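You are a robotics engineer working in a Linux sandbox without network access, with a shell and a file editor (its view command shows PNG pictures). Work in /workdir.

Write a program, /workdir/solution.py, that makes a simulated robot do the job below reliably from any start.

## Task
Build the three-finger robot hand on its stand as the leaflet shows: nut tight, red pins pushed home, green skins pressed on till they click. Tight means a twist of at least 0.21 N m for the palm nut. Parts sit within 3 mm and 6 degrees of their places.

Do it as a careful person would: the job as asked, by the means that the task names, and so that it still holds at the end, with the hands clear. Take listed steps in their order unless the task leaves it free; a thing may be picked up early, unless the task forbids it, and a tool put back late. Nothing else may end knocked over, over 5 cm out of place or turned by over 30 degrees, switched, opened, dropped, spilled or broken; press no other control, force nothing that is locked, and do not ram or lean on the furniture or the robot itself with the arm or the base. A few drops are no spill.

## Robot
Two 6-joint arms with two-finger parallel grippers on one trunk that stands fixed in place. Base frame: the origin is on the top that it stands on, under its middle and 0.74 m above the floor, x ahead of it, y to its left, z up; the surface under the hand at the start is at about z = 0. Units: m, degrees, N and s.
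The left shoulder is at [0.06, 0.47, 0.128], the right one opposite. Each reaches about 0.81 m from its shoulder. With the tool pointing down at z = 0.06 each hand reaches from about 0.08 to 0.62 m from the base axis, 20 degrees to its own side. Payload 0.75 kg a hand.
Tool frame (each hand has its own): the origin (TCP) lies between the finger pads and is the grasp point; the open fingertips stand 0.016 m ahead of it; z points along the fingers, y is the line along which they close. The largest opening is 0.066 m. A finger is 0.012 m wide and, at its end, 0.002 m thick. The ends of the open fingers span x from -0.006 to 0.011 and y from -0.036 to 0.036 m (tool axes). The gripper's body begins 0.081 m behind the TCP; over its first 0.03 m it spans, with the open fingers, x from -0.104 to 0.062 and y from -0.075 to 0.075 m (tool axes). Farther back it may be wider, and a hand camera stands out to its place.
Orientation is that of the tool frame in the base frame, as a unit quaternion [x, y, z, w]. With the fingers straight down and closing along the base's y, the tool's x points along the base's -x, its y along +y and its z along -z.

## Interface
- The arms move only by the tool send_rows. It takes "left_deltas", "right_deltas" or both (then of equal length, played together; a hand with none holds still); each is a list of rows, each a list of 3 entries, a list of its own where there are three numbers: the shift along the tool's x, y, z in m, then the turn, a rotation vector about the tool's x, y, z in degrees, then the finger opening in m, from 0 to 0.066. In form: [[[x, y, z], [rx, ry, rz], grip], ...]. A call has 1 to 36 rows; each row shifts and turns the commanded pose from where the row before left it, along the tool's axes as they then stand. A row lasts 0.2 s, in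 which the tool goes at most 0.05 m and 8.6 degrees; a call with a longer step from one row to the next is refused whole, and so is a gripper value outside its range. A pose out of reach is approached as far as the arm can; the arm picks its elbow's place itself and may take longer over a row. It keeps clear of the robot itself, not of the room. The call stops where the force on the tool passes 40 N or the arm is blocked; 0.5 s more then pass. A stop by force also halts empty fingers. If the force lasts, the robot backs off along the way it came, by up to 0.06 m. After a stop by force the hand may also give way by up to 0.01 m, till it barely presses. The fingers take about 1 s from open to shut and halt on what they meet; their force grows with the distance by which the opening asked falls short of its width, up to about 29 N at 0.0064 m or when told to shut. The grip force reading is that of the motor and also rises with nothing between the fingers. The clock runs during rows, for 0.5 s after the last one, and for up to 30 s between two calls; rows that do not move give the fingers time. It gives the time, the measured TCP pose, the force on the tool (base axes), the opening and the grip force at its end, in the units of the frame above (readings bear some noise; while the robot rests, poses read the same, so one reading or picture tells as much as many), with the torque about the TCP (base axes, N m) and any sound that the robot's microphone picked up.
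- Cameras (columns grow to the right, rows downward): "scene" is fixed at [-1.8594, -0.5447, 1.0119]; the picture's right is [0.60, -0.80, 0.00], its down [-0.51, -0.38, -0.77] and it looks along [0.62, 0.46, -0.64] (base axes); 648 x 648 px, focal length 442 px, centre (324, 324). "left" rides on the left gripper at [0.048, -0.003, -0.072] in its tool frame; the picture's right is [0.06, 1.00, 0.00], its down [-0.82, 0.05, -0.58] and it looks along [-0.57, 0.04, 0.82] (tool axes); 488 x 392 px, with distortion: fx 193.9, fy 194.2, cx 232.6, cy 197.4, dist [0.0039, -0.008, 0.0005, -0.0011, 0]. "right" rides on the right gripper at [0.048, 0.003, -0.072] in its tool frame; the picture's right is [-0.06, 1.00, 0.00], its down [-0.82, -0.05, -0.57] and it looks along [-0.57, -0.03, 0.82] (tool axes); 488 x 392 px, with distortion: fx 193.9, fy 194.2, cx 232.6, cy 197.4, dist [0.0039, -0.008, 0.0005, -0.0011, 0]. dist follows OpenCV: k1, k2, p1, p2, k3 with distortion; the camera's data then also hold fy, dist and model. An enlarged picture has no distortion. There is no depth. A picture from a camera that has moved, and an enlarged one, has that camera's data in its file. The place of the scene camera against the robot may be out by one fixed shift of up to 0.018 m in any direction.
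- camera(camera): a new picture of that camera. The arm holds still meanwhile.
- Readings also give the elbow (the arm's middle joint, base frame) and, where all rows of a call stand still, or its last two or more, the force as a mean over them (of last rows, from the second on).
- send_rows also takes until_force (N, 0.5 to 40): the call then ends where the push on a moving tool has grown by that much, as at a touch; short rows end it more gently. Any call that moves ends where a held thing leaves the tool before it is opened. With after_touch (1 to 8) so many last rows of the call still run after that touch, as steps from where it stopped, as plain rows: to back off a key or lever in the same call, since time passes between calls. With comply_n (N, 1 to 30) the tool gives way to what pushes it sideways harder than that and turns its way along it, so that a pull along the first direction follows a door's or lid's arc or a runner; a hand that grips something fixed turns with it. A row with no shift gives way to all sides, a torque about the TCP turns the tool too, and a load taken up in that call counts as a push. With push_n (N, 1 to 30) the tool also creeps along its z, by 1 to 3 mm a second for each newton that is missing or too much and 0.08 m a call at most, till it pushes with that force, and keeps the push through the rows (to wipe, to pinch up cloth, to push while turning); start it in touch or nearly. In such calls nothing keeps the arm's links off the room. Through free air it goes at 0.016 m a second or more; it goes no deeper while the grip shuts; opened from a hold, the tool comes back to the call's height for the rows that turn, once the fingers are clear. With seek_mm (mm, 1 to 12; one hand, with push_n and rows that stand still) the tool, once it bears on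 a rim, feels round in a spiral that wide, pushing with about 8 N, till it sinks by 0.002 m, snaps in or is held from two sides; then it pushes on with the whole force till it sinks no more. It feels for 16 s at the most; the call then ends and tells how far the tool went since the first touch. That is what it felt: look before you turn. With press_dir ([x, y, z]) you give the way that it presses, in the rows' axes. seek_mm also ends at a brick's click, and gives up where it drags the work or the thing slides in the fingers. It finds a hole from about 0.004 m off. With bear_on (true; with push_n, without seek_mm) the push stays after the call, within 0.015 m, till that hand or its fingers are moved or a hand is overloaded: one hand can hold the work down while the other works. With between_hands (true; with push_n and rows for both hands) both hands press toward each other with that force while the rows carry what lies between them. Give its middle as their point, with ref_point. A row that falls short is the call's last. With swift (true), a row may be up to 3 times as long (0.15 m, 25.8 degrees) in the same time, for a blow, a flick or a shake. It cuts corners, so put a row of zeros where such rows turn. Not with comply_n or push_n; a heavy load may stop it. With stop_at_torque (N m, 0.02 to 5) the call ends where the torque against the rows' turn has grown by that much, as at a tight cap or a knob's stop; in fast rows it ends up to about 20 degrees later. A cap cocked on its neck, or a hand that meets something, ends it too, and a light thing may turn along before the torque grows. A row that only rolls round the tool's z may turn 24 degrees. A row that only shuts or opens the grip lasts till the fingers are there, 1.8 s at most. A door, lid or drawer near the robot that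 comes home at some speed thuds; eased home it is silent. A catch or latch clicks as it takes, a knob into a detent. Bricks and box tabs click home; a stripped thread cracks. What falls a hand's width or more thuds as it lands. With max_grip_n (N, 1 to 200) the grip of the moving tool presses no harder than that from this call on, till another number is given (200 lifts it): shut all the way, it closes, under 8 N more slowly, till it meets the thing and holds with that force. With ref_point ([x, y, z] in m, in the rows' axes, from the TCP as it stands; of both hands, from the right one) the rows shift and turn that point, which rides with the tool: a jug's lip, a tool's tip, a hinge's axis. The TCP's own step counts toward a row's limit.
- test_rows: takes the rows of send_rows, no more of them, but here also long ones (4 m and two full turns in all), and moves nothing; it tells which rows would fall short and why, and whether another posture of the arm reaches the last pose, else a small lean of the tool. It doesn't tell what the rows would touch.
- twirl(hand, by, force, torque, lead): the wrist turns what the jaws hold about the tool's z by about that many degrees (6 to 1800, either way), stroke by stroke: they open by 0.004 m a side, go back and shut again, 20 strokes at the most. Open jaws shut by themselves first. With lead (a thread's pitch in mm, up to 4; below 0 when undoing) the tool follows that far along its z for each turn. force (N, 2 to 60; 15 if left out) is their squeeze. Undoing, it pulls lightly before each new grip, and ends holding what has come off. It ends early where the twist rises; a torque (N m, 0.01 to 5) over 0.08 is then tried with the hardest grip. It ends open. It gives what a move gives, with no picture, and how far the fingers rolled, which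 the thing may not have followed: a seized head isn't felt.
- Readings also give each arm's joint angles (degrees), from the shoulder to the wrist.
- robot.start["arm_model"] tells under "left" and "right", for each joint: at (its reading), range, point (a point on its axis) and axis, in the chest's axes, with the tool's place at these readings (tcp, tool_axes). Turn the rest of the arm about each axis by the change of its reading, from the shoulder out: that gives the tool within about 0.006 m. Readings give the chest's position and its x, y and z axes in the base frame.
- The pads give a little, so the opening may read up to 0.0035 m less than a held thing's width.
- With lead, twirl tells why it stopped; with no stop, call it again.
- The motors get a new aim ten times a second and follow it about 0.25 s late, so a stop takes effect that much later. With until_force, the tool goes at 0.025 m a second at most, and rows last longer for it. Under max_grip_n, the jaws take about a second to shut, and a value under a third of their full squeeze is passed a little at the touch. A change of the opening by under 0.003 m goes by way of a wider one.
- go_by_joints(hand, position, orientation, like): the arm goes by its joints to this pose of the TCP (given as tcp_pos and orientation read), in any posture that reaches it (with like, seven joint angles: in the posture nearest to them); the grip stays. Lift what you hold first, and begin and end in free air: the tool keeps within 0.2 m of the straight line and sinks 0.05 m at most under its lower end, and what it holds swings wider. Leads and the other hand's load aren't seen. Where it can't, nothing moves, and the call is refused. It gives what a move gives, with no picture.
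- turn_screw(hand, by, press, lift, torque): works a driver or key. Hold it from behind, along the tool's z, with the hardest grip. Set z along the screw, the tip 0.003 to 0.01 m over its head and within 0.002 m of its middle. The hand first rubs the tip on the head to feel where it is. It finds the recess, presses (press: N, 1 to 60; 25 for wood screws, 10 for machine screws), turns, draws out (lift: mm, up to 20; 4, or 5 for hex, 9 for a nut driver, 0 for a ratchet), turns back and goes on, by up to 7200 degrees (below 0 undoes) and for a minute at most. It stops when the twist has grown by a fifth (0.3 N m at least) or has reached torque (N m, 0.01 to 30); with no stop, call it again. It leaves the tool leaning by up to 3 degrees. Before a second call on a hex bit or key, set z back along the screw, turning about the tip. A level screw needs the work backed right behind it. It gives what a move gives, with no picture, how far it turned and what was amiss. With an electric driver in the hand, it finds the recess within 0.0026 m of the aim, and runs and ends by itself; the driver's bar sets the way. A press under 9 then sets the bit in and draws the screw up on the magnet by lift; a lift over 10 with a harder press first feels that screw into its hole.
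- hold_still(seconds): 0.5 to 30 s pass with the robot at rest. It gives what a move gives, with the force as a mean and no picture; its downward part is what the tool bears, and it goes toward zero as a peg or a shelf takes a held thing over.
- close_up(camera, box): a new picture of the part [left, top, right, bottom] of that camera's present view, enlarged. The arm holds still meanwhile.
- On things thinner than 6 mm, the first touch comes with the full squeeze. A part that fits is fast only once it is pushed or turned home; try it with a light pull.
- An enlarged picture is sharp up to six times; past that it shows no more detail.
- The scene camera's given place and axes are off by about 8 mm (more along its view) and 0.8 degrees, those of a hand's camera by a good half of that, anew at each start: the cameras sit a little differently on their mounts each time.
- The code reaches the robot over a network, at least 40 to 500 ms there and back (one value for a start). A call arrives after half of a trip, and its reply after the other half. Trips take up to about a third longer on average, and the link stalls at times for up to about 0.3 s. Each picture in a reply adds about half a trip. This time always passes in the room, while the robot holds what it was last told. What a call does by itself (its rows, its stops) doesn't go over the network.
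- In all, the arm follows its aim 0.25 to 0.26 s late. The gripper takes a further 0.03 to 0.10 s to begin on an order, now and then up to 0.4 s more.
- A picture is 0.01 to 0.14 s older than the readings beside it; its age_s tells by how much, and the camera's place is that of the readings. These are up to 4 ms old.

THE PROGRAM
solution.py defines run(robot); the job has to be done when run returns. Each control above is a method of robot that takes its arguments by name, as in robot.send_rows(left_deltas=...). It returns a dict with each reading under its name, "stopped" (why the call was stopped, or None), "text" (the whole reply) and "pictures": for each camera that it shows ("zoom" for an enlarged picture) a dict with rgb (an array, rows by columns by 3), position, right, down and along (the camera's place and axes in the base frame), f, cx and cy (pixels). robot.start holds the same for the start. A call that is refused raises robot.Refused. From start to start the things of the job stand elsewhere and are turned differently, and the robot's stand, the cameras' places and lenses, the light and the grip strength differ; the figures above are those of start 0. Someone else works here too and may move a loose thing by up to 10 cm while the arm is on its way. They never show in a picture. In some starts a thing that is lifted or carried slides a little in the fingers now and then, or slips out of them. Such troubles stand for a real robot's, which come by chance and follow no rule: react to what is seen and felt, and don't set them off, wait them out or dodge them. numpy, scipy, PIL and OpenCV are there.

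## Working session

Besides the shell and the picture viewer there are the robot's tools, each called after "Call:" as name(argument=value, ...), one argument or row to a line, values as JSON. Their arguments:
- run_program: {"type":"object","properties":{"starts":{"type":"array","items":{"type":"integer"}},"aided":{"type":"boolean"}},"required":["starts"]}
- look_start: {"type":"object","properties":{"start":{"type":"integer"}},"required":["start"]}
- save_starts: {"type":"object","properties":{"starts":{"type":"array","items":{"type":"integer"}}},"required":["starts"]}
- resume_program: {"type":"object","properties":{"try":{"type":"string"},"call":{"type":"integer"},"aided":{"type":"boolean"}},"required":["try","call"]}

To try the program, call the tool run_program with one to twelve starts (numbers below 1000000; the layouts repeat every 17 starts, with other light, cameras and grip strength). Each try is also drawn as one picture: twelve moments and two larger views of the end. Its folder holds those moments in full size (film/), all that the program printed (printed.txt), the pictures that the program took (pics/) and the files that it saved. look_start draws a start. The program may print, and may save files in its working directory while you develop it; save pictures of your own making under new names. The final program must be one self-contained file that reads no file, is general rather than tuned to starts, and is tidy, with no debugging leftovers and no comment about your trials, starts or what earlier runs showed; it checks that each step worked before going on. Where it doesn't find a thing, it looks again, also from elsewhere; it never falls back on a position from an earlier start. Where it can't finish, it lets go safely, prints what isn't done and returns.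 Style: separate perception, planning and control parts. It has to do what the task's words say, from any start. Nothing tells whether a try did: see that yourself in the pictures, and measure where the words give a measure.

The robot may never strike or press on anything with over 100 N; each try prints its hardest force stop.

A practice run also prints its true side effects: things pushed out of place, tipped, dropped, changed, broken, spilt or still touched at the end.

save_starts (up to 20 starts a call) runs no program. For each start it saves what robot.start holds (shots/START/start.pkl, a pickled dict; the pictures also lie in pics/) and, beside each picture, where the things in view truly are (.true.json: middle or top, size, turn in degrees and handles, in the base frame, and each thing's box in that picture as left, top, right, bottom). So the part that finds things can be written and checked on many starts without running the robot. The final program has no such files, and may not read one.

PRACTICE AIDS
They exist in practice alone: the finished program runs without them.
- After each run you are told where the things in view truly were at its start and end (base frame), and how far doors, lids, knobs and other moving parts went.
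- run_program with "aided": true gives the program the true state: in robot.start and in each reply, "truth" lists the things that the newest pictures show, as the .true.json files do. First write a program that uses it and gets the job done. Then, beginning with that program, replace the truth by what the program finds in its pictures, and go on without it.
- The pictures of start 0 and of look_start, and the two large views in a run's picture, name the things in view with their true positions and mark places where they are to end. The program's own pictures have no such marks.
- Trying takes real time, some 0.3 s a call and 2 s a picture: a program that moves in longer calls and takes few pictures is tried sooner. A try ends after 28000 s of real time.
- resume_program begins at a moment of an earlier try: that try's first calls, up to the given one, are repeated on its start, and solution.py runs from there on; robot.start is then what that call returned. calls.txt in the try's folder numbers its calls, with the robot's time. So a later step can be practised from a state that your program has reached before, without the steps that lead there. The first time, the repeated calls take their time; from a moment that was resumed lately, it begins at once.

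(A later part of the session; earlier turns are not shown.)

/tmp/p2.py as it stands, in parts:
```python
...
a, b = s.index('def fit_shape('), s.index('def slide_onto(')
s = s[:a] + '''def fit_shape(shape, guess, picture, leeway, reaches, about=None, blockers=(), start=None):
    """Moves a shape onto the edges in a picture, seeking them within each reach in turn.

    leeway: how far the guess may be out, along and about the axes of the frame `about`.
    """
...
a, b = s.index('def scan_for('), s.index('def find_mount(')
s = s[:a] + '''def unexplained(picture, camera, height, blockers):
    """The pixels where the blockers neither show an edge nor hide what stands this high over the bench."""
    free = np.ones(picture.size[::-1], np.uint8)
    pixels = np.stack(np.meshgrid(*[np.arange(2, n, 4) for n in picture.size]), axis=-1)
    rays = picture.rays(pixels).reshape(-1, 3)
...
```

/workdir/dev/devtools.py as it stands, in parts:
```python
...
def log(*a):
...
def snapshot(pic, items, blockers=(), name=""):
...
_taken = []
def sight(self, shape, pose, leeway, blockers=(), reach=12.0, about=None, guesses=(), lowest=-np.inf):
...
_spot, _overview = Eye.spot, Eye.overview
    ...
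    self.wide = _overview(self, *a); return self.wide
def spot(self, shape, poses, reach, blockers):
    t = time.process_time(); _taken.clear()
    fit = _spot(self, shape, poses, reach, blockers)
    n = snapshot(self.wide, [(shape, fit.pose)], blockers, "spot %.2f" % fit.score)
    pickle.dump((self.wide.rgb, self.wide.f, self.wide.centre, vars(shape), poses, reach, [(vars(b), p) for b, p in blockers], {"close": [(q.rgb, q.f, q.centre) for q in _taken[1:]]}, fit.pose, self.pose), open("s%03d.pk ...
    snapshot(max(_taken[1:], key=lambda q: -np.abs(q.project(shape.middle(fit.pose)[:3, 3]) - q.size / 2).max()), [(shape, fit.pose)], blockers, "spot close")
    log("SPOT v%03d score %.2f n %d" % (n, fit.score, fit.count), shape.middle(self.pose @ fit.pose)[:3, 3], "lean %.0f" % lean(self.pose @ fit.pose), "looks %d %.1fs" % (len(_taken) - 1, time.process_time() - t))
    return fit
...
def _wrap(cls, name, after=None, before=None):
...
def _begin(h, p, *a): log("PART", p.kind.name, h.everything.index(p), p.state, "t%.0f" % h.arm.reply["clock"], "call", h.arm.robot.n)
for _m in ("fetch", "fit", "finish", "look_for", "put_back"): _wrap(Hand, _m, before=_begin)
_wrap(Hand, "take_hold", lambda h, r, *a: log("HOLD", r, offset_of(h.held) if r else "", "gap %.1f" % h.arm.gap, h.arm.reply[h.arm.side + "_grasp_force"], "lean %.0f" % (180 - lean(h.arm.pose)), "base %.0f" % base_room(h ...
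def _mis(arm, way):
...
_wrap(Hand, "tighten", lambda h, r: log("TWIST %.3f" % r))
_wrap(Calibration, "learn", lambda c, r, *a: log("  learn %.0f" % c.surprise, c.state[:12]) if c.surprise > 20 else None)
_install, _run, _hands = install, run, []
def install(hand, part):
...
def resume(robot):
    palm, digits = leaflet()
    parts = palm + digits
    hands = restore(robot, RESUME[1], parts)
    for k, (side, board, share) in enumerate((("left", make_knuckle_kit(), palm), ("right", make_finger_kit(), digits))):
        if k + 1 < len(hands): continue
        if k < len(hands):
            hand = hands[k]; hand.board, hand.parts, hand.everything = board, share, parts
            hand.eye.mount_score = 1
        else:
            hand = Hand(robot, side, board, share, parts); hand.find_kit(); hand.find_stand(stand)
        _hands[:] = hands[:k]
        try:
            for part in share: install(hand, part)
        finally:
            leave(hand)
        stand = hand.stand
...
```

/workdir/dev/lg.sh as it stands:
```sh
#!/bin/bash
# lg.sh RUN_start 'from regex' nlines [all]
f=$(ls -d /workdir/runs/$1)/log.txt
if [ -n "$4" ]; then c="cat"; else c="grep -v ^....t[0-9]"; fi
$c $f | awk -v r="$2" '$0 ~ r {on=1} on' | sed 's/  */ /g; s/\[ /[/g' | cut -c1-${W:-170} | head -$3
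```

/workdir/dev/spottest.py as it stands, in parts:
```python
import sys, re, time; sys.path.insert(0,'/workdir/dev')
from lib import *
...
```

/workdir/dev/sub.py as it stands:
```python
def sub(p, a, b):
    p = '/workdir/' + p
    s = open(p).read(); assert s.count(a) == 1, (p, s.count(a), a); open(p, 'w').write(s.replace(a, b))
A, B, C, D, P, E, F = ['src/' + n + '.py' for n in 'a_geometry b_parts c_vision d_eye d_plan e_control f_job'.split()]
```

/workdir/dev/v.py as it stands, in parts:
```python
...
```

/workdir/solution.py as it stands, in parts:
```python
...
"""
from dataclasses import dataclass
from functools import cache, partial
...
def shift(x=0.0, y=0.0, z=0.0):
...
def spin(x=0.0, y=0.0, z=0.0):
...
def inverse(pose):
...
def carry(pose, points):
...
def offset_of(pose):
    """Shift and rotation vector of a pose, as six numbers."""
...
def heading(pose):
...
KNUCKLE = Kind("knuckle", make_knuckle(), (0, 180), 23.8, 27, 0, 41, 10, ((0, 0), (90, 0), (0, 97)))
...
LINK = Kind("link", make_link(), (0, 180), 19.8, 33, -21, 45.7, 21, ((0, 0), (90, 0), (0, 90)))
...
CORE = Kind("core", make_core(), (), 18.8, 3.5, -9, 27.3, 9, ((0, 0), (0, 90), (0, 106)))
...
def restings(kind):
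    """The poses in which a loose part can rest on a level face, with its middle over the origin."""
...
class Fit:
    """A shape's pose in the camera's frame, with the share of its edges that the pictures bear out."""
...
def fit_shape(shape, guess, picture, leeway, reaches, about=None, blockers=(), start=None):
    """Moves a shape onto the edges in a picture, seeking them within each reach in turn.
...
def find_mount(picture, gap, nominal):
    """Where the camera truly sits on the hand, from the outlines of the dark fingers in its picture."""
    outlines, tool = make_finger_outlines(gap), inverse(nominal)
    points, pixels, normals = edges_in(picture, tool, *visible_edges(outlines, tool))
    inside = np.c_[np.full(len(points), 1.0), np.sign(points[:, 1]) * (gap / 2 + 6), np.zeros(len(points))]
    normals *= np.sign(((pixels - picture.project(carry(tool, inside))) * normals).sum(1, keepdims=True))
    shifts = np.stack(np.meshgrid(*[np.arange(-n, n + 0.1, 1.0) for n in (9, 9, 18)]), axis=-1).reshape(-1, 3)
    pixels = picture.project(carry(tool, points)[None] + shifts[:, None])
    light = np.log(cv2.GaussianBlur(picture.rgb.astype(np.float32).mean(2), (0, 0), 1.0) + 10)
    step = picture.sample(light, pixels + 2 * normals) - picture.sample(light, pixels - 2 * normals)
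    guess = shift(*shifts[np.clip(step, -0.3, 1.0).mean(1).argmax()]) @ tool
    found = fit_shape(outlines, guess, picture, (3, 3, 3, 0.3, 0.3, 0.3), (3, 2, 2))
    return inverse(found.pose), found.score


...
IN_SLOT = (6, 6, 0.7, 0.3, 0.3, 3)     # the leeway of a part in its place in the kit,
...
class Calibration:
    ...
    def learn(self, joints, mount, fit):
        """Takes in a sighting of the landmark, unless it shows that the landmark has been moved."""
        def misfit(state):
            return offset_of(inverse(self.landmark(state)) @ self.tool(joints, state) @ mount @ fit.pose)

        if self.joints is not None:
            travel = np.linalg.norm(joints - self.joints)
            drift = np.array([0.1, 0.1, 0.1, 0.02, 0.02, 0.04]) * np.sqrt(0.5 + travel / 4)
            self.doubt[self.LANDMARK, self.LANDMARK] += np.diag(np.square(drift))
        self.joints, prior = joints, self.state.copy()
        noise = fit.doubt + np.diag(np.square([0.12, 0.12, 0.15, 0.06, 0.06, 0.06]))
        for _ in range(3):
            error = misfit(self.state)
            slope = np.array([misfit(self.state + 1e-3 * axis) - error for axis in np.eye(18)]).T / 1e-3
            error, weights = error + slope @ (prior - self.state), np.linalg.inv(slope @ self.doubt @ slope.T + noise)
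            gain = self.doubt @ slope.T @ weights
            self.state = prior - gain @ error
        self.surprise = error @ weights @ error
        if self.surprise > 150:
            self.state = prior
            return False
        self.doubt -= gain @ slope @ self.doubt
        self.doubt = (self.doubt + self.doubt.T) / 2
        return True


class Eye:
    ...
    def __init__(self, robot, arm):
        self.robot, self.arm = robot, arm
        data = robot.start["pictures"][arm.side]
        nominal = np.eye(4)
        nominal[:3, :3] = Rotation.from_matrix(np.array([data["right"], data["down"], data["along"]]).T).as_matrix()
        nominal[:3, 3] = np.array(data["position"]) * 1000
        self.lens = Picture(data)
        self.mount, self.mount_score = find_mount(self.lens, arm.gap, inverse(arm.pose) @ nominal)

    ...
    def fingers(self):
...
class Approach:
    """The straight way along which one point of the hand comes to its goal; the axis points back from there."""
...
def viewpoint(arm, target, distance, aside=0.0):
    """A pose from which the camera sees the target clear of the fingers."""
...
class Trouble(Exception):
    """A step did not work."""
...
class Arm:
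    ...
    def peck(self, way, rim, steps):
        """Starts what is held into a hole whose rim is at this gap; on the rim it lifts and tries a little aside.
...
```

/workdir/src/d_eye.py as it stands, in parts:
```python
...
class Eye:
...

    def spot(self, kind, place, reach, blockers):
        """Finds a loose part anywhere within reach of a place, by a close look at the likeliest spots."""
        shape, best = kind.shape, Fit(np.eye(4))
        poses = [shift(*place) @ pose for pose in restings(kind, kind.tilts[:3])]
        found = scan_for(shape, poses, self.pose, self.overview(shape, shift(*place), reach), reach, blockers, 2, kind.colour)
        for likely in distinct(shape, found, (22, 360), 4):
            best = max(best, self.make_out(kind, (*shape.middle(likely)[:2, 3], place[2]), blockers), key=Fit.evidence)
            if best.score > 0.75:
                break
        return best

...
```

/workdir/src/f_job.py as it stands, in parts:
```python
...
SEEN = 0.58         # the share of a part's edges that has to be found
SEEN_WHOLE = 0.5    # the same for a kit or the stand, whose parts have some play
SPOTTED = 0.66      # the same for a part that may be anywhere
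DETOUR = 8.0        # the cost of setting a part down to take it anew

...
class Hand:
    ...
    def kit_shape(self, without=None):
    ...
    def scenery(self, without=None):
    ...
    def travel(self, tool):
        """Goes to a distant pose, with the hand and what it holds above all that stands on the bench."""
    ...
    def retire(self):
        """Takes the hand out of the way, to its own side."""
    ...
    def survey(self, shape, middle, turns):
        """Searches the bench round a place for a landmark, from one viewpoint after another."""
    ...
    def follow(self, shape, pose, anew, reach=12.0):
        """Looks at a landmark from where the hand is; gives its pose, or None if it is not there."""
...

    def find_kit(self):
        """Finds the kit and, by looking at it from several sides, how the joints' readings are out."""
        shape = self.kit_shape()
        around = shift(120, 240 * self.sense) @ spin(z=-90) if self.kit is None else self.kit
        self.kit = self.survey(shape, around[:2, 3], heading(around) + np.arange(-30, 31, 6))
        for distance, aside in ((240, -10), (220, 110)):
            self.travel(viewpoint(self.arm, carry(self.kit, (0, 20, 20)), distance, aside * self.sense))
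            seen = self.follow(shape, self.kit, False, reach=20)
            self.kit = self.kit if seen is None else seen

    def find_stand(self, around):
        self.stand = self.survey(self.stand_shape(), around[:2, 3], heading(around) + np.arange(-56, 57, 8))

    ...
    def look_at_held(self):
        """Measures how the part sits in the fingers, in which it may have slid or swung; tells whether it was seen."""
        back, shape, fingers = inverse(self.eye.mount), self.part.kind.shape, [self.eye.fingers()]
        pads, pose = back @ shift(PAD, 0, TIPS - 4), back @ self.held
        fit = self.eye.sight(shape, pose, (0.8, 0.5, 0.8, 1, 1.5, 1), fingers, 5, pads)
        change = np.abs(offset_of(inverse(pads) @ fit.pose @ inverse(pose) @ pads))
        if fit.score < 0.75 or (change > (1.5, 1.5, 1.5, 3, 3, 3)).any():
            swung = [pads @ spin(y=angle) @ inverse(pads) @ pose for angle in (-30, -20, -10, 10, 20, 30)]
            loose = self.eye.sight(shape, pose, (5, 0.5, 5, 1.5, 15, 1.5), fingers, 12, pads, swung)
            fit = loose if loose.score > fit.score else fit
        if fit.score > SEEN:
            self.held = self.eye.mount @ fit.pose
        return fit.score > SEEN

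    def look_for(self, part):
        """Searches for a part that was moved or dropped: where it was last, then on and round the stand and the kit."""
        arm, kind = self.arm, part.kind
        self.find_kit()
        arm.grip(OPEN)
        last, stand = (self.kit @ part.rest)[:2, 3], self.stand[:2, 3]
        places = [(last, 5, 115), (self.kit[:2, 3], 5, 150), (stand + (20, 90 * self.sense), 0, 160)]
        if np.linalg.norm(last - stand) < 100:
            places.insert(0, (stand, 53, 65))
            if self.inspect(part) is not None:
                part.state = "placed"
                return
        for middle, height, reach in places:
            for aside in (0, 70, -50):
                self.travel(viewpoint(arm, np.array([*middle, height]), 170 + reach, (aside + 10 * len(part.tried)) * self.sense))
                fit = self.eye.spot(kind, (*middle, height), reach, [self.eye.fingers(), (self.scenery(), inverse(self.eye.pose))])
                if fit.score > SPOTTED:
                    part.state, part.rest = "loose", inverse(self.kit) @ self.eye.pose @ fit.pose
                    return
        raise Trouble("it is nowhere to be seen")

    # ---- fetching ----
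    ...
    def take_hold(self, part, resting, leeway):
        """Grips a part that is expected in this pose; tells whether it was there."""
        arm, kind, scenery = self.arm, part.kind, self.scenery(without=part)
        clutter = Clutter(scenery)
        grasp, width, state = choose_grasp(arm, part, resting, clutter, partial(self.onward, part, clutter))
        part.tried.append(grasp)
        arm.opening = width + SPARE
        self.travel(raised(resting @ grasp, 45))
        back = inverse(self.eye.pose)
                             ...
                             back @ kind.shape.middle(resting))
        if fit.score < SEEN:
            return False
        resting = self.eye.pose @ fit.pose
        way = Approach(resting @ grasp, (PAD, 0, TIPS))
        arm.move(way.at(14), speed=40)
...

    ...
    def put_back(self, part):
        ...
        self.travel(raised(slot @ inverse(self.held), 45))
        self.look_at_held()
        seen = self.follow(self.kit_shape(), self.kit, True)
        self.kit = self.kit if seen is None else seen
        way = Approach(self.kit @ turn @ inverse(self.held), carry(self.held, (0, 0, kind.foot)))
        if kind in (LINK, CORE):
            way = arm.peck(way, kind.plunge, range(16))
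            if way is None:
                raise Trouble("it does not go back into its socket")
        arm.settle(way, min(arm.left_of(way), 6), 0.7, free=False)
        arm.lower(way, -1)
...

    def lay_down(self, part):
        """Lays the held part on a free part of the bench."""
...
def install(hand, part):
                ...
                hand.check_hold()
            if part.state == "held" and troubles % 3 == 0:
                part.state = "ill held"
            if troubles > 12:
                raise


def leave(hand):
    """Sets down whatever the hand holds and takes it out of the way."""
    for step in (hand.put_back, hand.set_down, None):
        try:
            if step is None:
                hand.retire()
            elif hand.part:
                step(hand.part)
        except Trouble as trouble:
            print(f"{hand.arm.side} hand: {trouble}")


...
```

```bash
cd /workdir && W=150 dev/lg.sh 027_start130 'SPOT v114' 34; timeout 500 python3 dev/spottest.py nut skin knuckle cover 2>&1 | awk '{print $1,$2,$3,$5,$7,$8,$9,$10,$11,$12,$13,$14,$15,$16,$17,$18,$19}' | grep -v -E "(knuckle|cover|skin) .* 0\.[89][0-9] .*GOOD"
```

```text
SPOT v114 score 0.73 n 250 [246.44 -254.51 14.52] lean 89 looks 4 15.7s
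PART link 5 loose t1028 call 395
 sight v116 x3.8 score 0.69 n 241 off [1.31 0.75 -0.52 1.07 0.56 -1.42]
 settled at 0.0 gap 0.6 beside [0.47 0.66 0. ]
HOLD True [-23.92 0. 36.71 -98.65 98.21 -44.56] gap 19.5 33.0 lean 46 base 116 [15.73 14.93 128.61 44.29 68.65 -114.78]
PART link 5 ill held t1061 call 402
 sight v117 x5.0 score 0.43 n 149 off [-0.8 2.9 -0.88 1.21 -0.05 -0.57]
 sight v118 x4.4 score 0.41 n 127 off [0.29 -6. 1.9 -10.22 -0.55 -0.3 ]
 sight v119 x1.7 score 0.76 n 1057 off [-0.4 -0.08 0.6 0.08 0.22 -0.15]
 settled at 24.0 gap 23.5 beside [-0.52 0.35 0. ]
LOWER to 11 gap 21.1 beside [-0.77 0.88 0. ]
 settled at 24.0 gap 23.7 beside [-0.62 -0.24 0. ]
LOWER to 11 gap 21.4 beside [-0.33 0.52 0. ]
 settled at 24.0 gap 24.5 beside [-0.34 0.27 0. ]
LOWER to 11 gap 21.1 beside [-0.31 0.91 0. ]
 settled at 24.0 gap 24.0 beside [-0.68 0.43 0. ]
LOWER to 11 gap 21.0 beside [-0.72 1.08 0. ]
 settled at 24.0 gap 23.7 beside [0.29 -0.13 0. ]
LOWER to 11 gap 21.1 beside [1.14 1.38 0. ]
 settled at 24.0 gap 23.9 beside [0.67 -0.21 0. ]
LOWER to 11 gap 20.9 beside [1.05 0.42 0. ]
 settled at 24.0 gap 24.5 beside [0.43 0.39 0. ]
LOWER to 11 gap 21.2 beside [-0.15 0. 0. ]
 settled at 24.0 gap 23.7 beside [0.45 -0.46 0. ]
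LOWER to 11 gap 20.8 beside [0.74 0.07 0. ]
 settled at 24.0 gap 23.4 beside [0.12 -0.46 0. ]
LOWER to 11 gap 21.0 beside [0.21 -0.05 0. ]
 settled at 24.0 gap 23.9 beside [0.18 -0.02 0. ]
LOWER to 11 gap 21.0 beside [0.33 0.56 0. ]
 settled at 24.0 gap 24.1 beside [0.32 -0.34 0. ]
LOWER to 11 gap 21.0 beside [0.59 0.03 0. ]
 settled at 24.0 gap 23.0 beside [-0.65 -0.39 0. ]
LOWER to 11 gap 21.0 beside [-0.41 0.09 0. ]
 settled at 24.0 gap 23.2 beside [-0.28 -0.05 0. ]
132 v028 cover 0.71 0.73 n593 GOOD lean 1 d 3 truelean 0.0 looks 4f 14.8s 
140 v009 knuckle 0.82 0.87 n133 bad lean 0 d 13 truelean 0.0 looks 1 2.1s 
130 v024 nut 0.58 0.95 n123 GOOD lean 27 d 7 truelean 29.0 looks 1 1.4s 
130 v026 nut 0.55 0.93 n123 GOOD lean 28 d 6 truelean 29.0 looks 1 1.7s 
130 v028 nut 0.50 0.93 n124 GOOD lean 27 d 6 truelean 29.0 looks 1 1.8s 
131 v023 nut 1.00 0.99 n 97 GOOD lean 0 d 5 truelean 0.0 looks 1 1.7s
132 v019 nut 0.88 0.91 n107 GOOD lean 2 d 6 truelean 0.0 looks 1 1.7s 
133 v025 nut 0.51 0.96 n124 GOOD lean 20 d 4 truelean 22.0 looks 1 1.5s 
133 v027 nut 0.59 0.96 n122 GOOD lean 20 d 3 truelean 22.0 looks 1 2.0s 
133 v029 nut 0.89 0.95 n124 GOOD lean 21 d 4 truelean 22.0 looks 1 1.5s 
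134 v018 nut 0.46 0.91 n124 GOOD lean 25 d 3 truelean 27.0 looks 1 2.0s 
134 v020 nut 0.61 0.94 n123 GOOD lean 25 d 2 truelean 27.0 looks 1 1.4s 
134 v022 nut 0.60 0.90 n124 GOOD lean 25 d 3 truelean 27.0 looks 1 1.9s 
135 v022 nut 0.65 0.96 n121 GOOD lean 17 d 7 truelean 19.0 looks 1 1.4s 
135 v024 nut 0.52 0.95 n123 GOOD lean 17 d 7 truelean 19.0 looks 1 1.5s 
135 v026 nut 0.74 0.95 n121 GOOD lean 17 d 7 truelean 19.0 looks 1 1.8s 
136 v018 nut 0.45 0.95 n123 GOOD lean 25 d 5 truelean 28.0 looks 1 1.4s 
136 v020 nut 0.43 0.96 n123 GOOD lean 25 d 6 truelean 28.0 looks 1 1.8s 
136 v022 nut 0.48 0.90 n124 GOOD lean 26 d 5 truelean 28.0 looks 1 1.5s 
137 v018 nut 0.47 0.96 n124 GOOD lean 23 d 5 truelean 25.0 looks 1 1.8s 
137 v020 nut 0.90 0.94 n124 GOOD lean 23 d 4 truelean 25.0 looks 1 1.7s 
138 v018 nut 1.00 0.93 n106 GOOD lean 6 d 5 truelean 0.0 looks 1 1.8s 
139 v018 nut 1.00 0.96 n108 GOOD lean 6 d 6 truelean 0.0 looks 1 1.8s 
140 v018 nut 0.56 0.92 n124 bad lean 25 d 16 truelean 26.0 looks 1 1.9s 
140 v020 nut 0.47 0.95 n123 bad lean 25 d 16 truelean 26.0 looks 1 2.0s 
140 v022 nut 0.54 0.90 n124 bad lean 25 d 16 truelean 26.0 looks 1 2.0s 
141 v022 nut 0.52 0.92 n124 GOOD lean 22 d 2 truelean 23.0 looks 1 1.6s 
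141 v024 nut 0.54 0.91 n123 GOOD lean 22 d 2 truelean 23.0 looks 1 1.8s 
141 v026 nut 0.55 0.92 n124 GOOD lean 22 d 3 truelean 23.0 looks 1 1.8s 
```

```bash
cd /workdir && python3 dev/v.py 027_start130 2 0.8 116 117 118 119; grep -E "^(HOLD|PART.*ill|ENTER|MISS|RESULT|  sight)" runs/027_start1*/log.txt | grep -A4 "ill held" | grep -E "ill held|sight" | awk '{print $1,$2,$3,$4,$5,$6,$7,$8}' | sed 's/runs.027_start//; s/.log.txt//' | head -60
```

```text
130:PART link 5 ill held t1061 call 402
130: sight v117 x5.0 score 0.43 n 149
130: sight v118 x4.4 score 0.41 n 127
130: sight v119 x1.7 score 0.76 n 1057
130:PART link 5 ill held t1157 call 465
130: sight v120 x5.0 score 0.41 n 159
130: sight v121 x4.4 score 0.41 n 127
130: sight v122 x1.7 score 0.80 n 1037
130:PART link 5 ill held t1254 call 532
130: sight v123 x5.0 score 0.37 n 158
130: sight v124 x4.4 score 0.43 n 126
130: sight v125 x1.7 score 0.79 n 1050
130:PART link 5 ill held t1330 call 584
130: sight v126 x5.0 score 0.44 n 158
130: sight v127 x4.4 score 0.47 n 125
130: sight v128 x1.6 score 0.80 n 1027
130:PART link 5 ill held t1411 call 640
130: sight v129 x5.0 score 0.45 n 158
130: sight v130 x4.4 score 0.48 n 128
130: sight v131 x1.7 score 0.77 n 1041
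130:PART link 5 ill held t1497 call 699
130: sight v132 x5.0 score 0.39 n 158
130: sight v133 x4.4 score 0.45 n 134
130: sight v134 x1.7 score 0.78 n 1017
131:PART knuckle 1 ill held t106 call 36
131: sight v012 x4.5 score 0.73 n 173
131: sight v013 x3.9 score 0.76 n 173
131: sight v014 x1.5 score 0.91 n 425
131: sight v015 x5.2 score 0.79 n 183
131:PART link 7 ill held t764 call 279
131: sight v077 x4.2 score 0.85 n 194
131: sight v078 x2.1 score 0.71 n 824
131: sight v079 x6.0 score 0.91 n 176
134:PART skin 14 ill held t436 call 182
134: sight v052 x5.3 score 0.81 n 42
134: sight v053 x1.4 score 0.83 n 1024
134: sight v054 x6.0 score 0.94 n 47
134:PART link 5 ill held t792 call 328
134: sight v086 x2.0 score 0.71 n 112
134: sight v087 x1.8 score 0.78 n 110
134: sight v088 x2.1 score 1.00 n 15
135:PART knuckle 0 ill held t99 call 34
135: sight v012 x4.5 score 0.66 n 173
135: sight v013 x3.9 score 0.79 n 174
135: sight v014 x1.5 score 0.89 n 454
135: sight v015 x5.5 score 0.88 n 200
135:PART link 5 ill held t789 call 325
135: sight v085 x5.1 score 0.84 n 172
135: sight v086 x2.0 score 0.71 n 1087
135: sight v087 x6.0 score 0.99 n 135
136:PART skin 14 ill held t446 call 194
136: sight v051 x5.1 score 0.77 n 39
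136: sight v052 x1.4 score 0.76 n 980
136: sight v053 x5.9 score 0.87 n 47
137:PART skin 14 ill held t444 call 180
137: sight v045 x5.3 score 0.89 n 44
137: sight v046 x1.3 score 0.85 n 1084
137: sight v047 x6.0 score 0.98 n 47
138:PART link 6 ill held t1088 call 369
138: sight v106 x2.2 score 0.66 n 153
```

View /tmp/m.png

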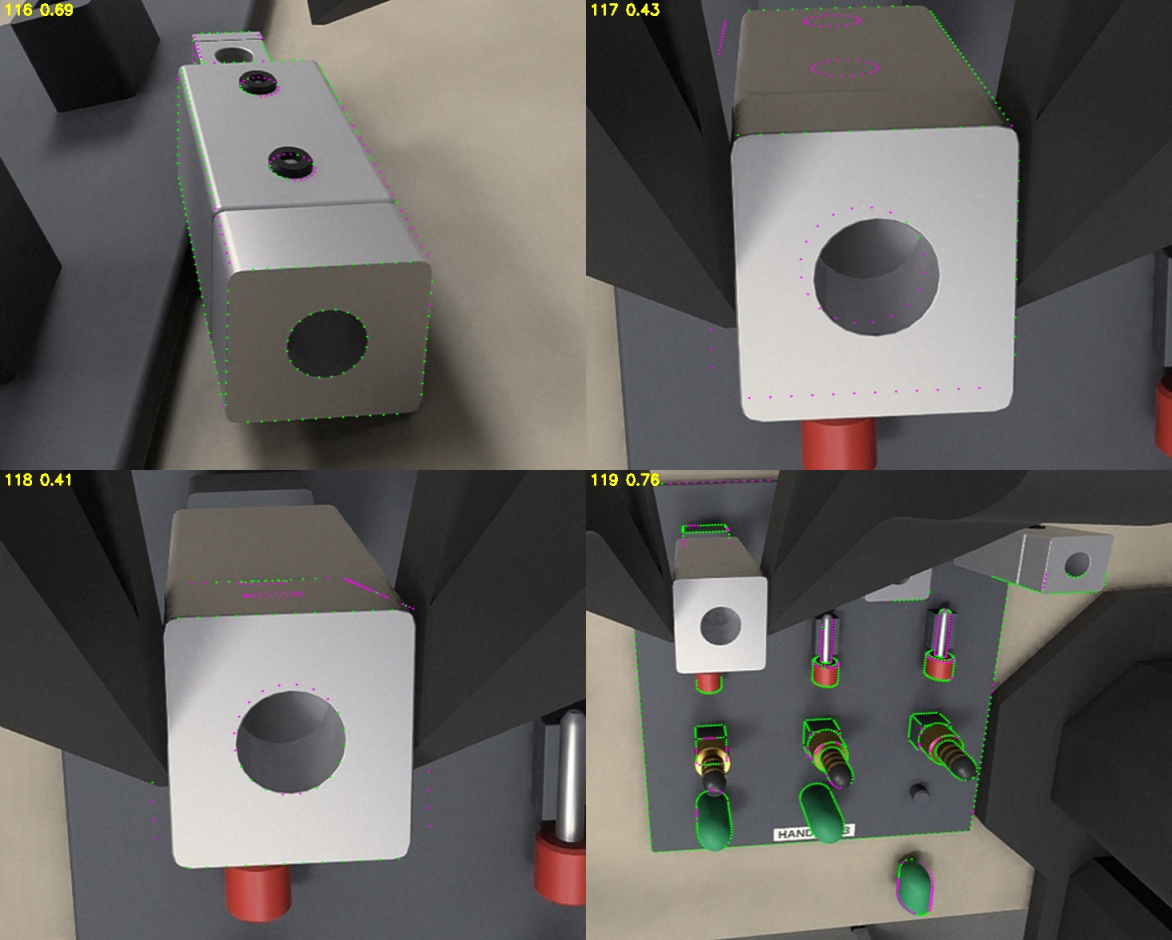

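```bash
cd /workdir && cat > /tmp/p7.py <<'EOF'
import sys; sys.path.insert(0,'/workdir/dev')
from sub import *
sub(F, '''    def find_kit(self):
        """Finds the kit and, by looking at it from several sides, how the joints' readings are out."""
        shape = self.kit_shape()
        around = shift(120, 240 * self.sense) @ spin(z=-90) if self.kit is None else self.kit
        self.kit = self.survey(shape, around[:2, 3], heading(around) + np.arange(-30, 31, 6))
        for distance, aside in ((240, -10), (220, 110)):
            self.travel(viewpoint(self.arm, carry(self.kit, (0, 20, 20)), distance, aside * self.sense))
            seen = self.follow(shape, self.kit, False, reach=20)
            self.kit = self.kit if seen is None else seen
''', '''    def find_kit(self):
        """Finds the kit and, by looking at it from several sides, how the joints' readings are out."""
        around = shift(120, 240 * self.sense) @ spin(z=-90) if self.kit is None else self.kit
        self.kit = self.survey(self.kit_shape(), around[:2, 3], heading(around) + np.arange(-30, 31, 6))
        for distance, aside in ((240, -10), (220, 110)):
            self.travel(viewpoint(self.arm, carry(self.kit, (0, 20, 20)), distance, aside * self.sense))
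            self.see_kit(False, reach=20)

    def see_kit(self, anew, reach=12.0):
        seen = self.follow(self.kit_shape(), self.kit, anew, reach)
        self.kit = self.kit if seen is None else seen
''')
sub(F, '''            fit = loose if loose.score > fit.score else fit
        if fit.score > SEEN:
''', '''            fit = loose if loose.score > fit.score else fit
        if fit.score < SEEN and self.part.kind in (KNUCKLE, LINK):
            fit = self.eye.sight(shape, pose @ spin(z=90), (3, 1.5, 3, 2, 8, 2), fingers, 8, pads)
        if fit.score > SEEN:
''')
sub(F, '''                fit = self.eye.spot(kind, (*middle, height), reach, [self.eye.fingers(), (self.scenery(), inverse(self.eye.pose))])
                if fit.score > SPOTTED:
                    part.state, part.rest = "loose", inverse(self.kit) @ self.eye.pose @ fit.pose
                    return
        raise Trouble("it is nowhere to be seen")
''', '''                part.rest = self.spot(part, (*middle, height), reach)
                if part.rest is not None:
                    part.state = "loose"
                    return
        raise Trouble("it is nowhere to be seen")
'''.replace("part.rest = self.spot(part, (*middle, height), reach)\n                if part.rest is not None:\n                    part.state = \"loose\"",
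            "rest = self.spot(part, (*middle, height), reach)\n                if rest is not None:\n                    part.state, part.rest = \"loose\", rest"))
sub(F, '''    def look_for(self, part):
''', '''    def spot(self, part, place, reach):
        """The pose in the kit's frame of a lost part that is back in its slot or within reach of a place, or None."""
        self.see_kit(False)
        back = inverse(self.eye.pose)
        blockers = [self.eye.fingers(), (self.scenery(), back)]
        home = self.eye.sight(part.kind.shape, back @ self.kit @ part.slot, IN_SLOT, blockers, 4)
        fit = max(home, self.eye.spot(part.kind, place, reach, blockers), key=Fit.evidence)
        if fit.score < SPOTTED:
            return None
        return part.slot if fit is home else inverse(back @ self.kit) @ fit.pose

    def look_for(self, part):
''')
sub(F, '''        if fit.score < SEEN:
            return False
        resting''', '''        if fit.score < (SEEN if leeway is IN_SLOT else SEEN_AGAIN):
            return False
        resting''')
sub(F, '''SPOTTED = 0.66      # the same for a part that may be anywhere
''', '''SPOTTED = 0.66      # the same for a part that may be anywhere,
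SEEN_AGAIN = 0.48   # and for one that has just been found there
''')
sub(F, '''        self.look_at_held()
        seen = self.follow(self.kit_shape(), self.kit, True)
        self.kit = self.kit if seen is None else seen
        way = Approach(self.kit @ turn @ inverse(self.held), carry(self.held, (0, 0, kind.foot)))
        if kind in (LINK, CORE):
            way = arm.peck(way, kind.plunge, range(16))
            if way is None:
                raise Trouble("it does not go back into its socket")
''', '''        self.look_at_held()
        self.see_kit(True)
        way = Approach(self.kit @ turn @ inverse(self.held), carry(self.held, (0, 0, kind.foot)))
        if kind in (LINK, CORE):
            way = arm.peck(way, kind.plunge, range(16))
            if way is None:
                return self.lay_down(part)
''')
sub(F, '''            if part.state == "held" and troubles % 3 == 0:
                part.state = "ill held"
''', '''            if troubles % 3 == 0:
                part.state = {"held": "ill held", "loose": "lost"}.get(part.state, part.state)
''')
sub(F, '''def leave(hand):
    """Sets down whatever the hand holds and takes it out of the way."""
    for step in (hand.put_back, hand.set_down, None):
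        try:
            if step is None:
                hand.retire()
            elif hand.part:
                step(hand.part)
        except Trouble as trouble:
            print(f"{hand.arm.side} hand: {trouble}")
''', '''def leave(hand):
    """Sets down whatever the hand holds and takes it out of the way."""
    for step in (hand.put_back, hand.set_down):
        if hand.part:
            with suppress(Trouble):
                step(hand.part)
    for _ in range(3):
        with suppress(Trouble):
            return hand.retire()
    print(f"The {hand.arm.side} hand could not be taken clear.")
''')
sub(A, 'from dataclasses', 'from contextlib import suppress\nfrom dataclasses')
sub(D, '''        self.surprise = error @ weights @ error
        if self.surprise > 150:''', '''        if error @ weights @ error > 150:''')
sub(D, 'self.mount, self.mount_score = find_mount(', 'self.mount = find_mount(')
sub(C, '''    found = fit_shape(outlines, guess, picture, (3, 3, 3, 0.3, 0.3, 0.3), (3, 2, 2))
    return inverse(found.pose), found.score
''', '''    return inverse(fit_shape(outlines, guess, picture, (3, 3, 3, 0.3, 0.3, 0.3), (3, 2, 2)).pose)
''')
T='dev/devtools.py'
sub(T, '''_wrap(Calibration, "learn", lambda c, r, *a: log("  learn %.0f" % c.surprise, c.state[:12]) if c.surprise > 20 else None)
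''', '''_wrap(Calibration, "learn", lambda c, r, *a: None if r else log("  learn refused", c.state[:12]))
''')
sub(T, '''def spot(self, shape, poses, reach, blockers):
    t = time.process_time(); _taken.clear()
    fit = _spot(self, shape, poses, reach, blockers)
''', '''def spot(self, kind, place, reach, blockers):
    t = time.process_time(); _taken.clear(); shape = kind.shape
    fit = _spot(self, kind, place, reach, blockers)
    poses = [shift(*place) @ restings(kind, kind.tilts[:1])[0]]
''')
sub(T, '''    snapshot(max(_taken[1:], key''', '''    if fit.count: snapshot(max(_taken[1:], key''')
sub(T, '''for _m in ("fetch", "fit", "finish", "look_for", "put_back")''', '''for _m in ("fetch", "fit", "finish", "look_for", "put_back", "lay_down")''')
sub(T, '''log("HOLD", r, offset_of(h.held) if r else "",''', '''log("HOLD", r, a[0].state, offset_of(h.held) if r else "",''')
sub(T, '''            hand.eye.mount_score = 1
''', '')
EOF
python3 /tmp/p7.py && sed -n '/def travel/,/def retire/p' src/f_job.py && dev/build.sh dev/devtools.py && python3 -m pyflakes solution.py 2>/dev/null | head
```

```text
    def travel(self, tool):
        """Goes to a distant pose, with the hand and what it holds above all that stands on the bench."""
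        points = np.concatenate([BODY, finger_points(OPEN)])
        if self.part:
            points = np.concatenate([points, carry(self.held, self.part.kind.shape.surface())])
        lowest = min((points @ up).min() for up in (self.arm.pose[2, :3], tool[2, :3], (0, 0, -1)))
        self.arm.travel(tool, self.skyline() + 17 - lowest)

    def retire(self):
built
```

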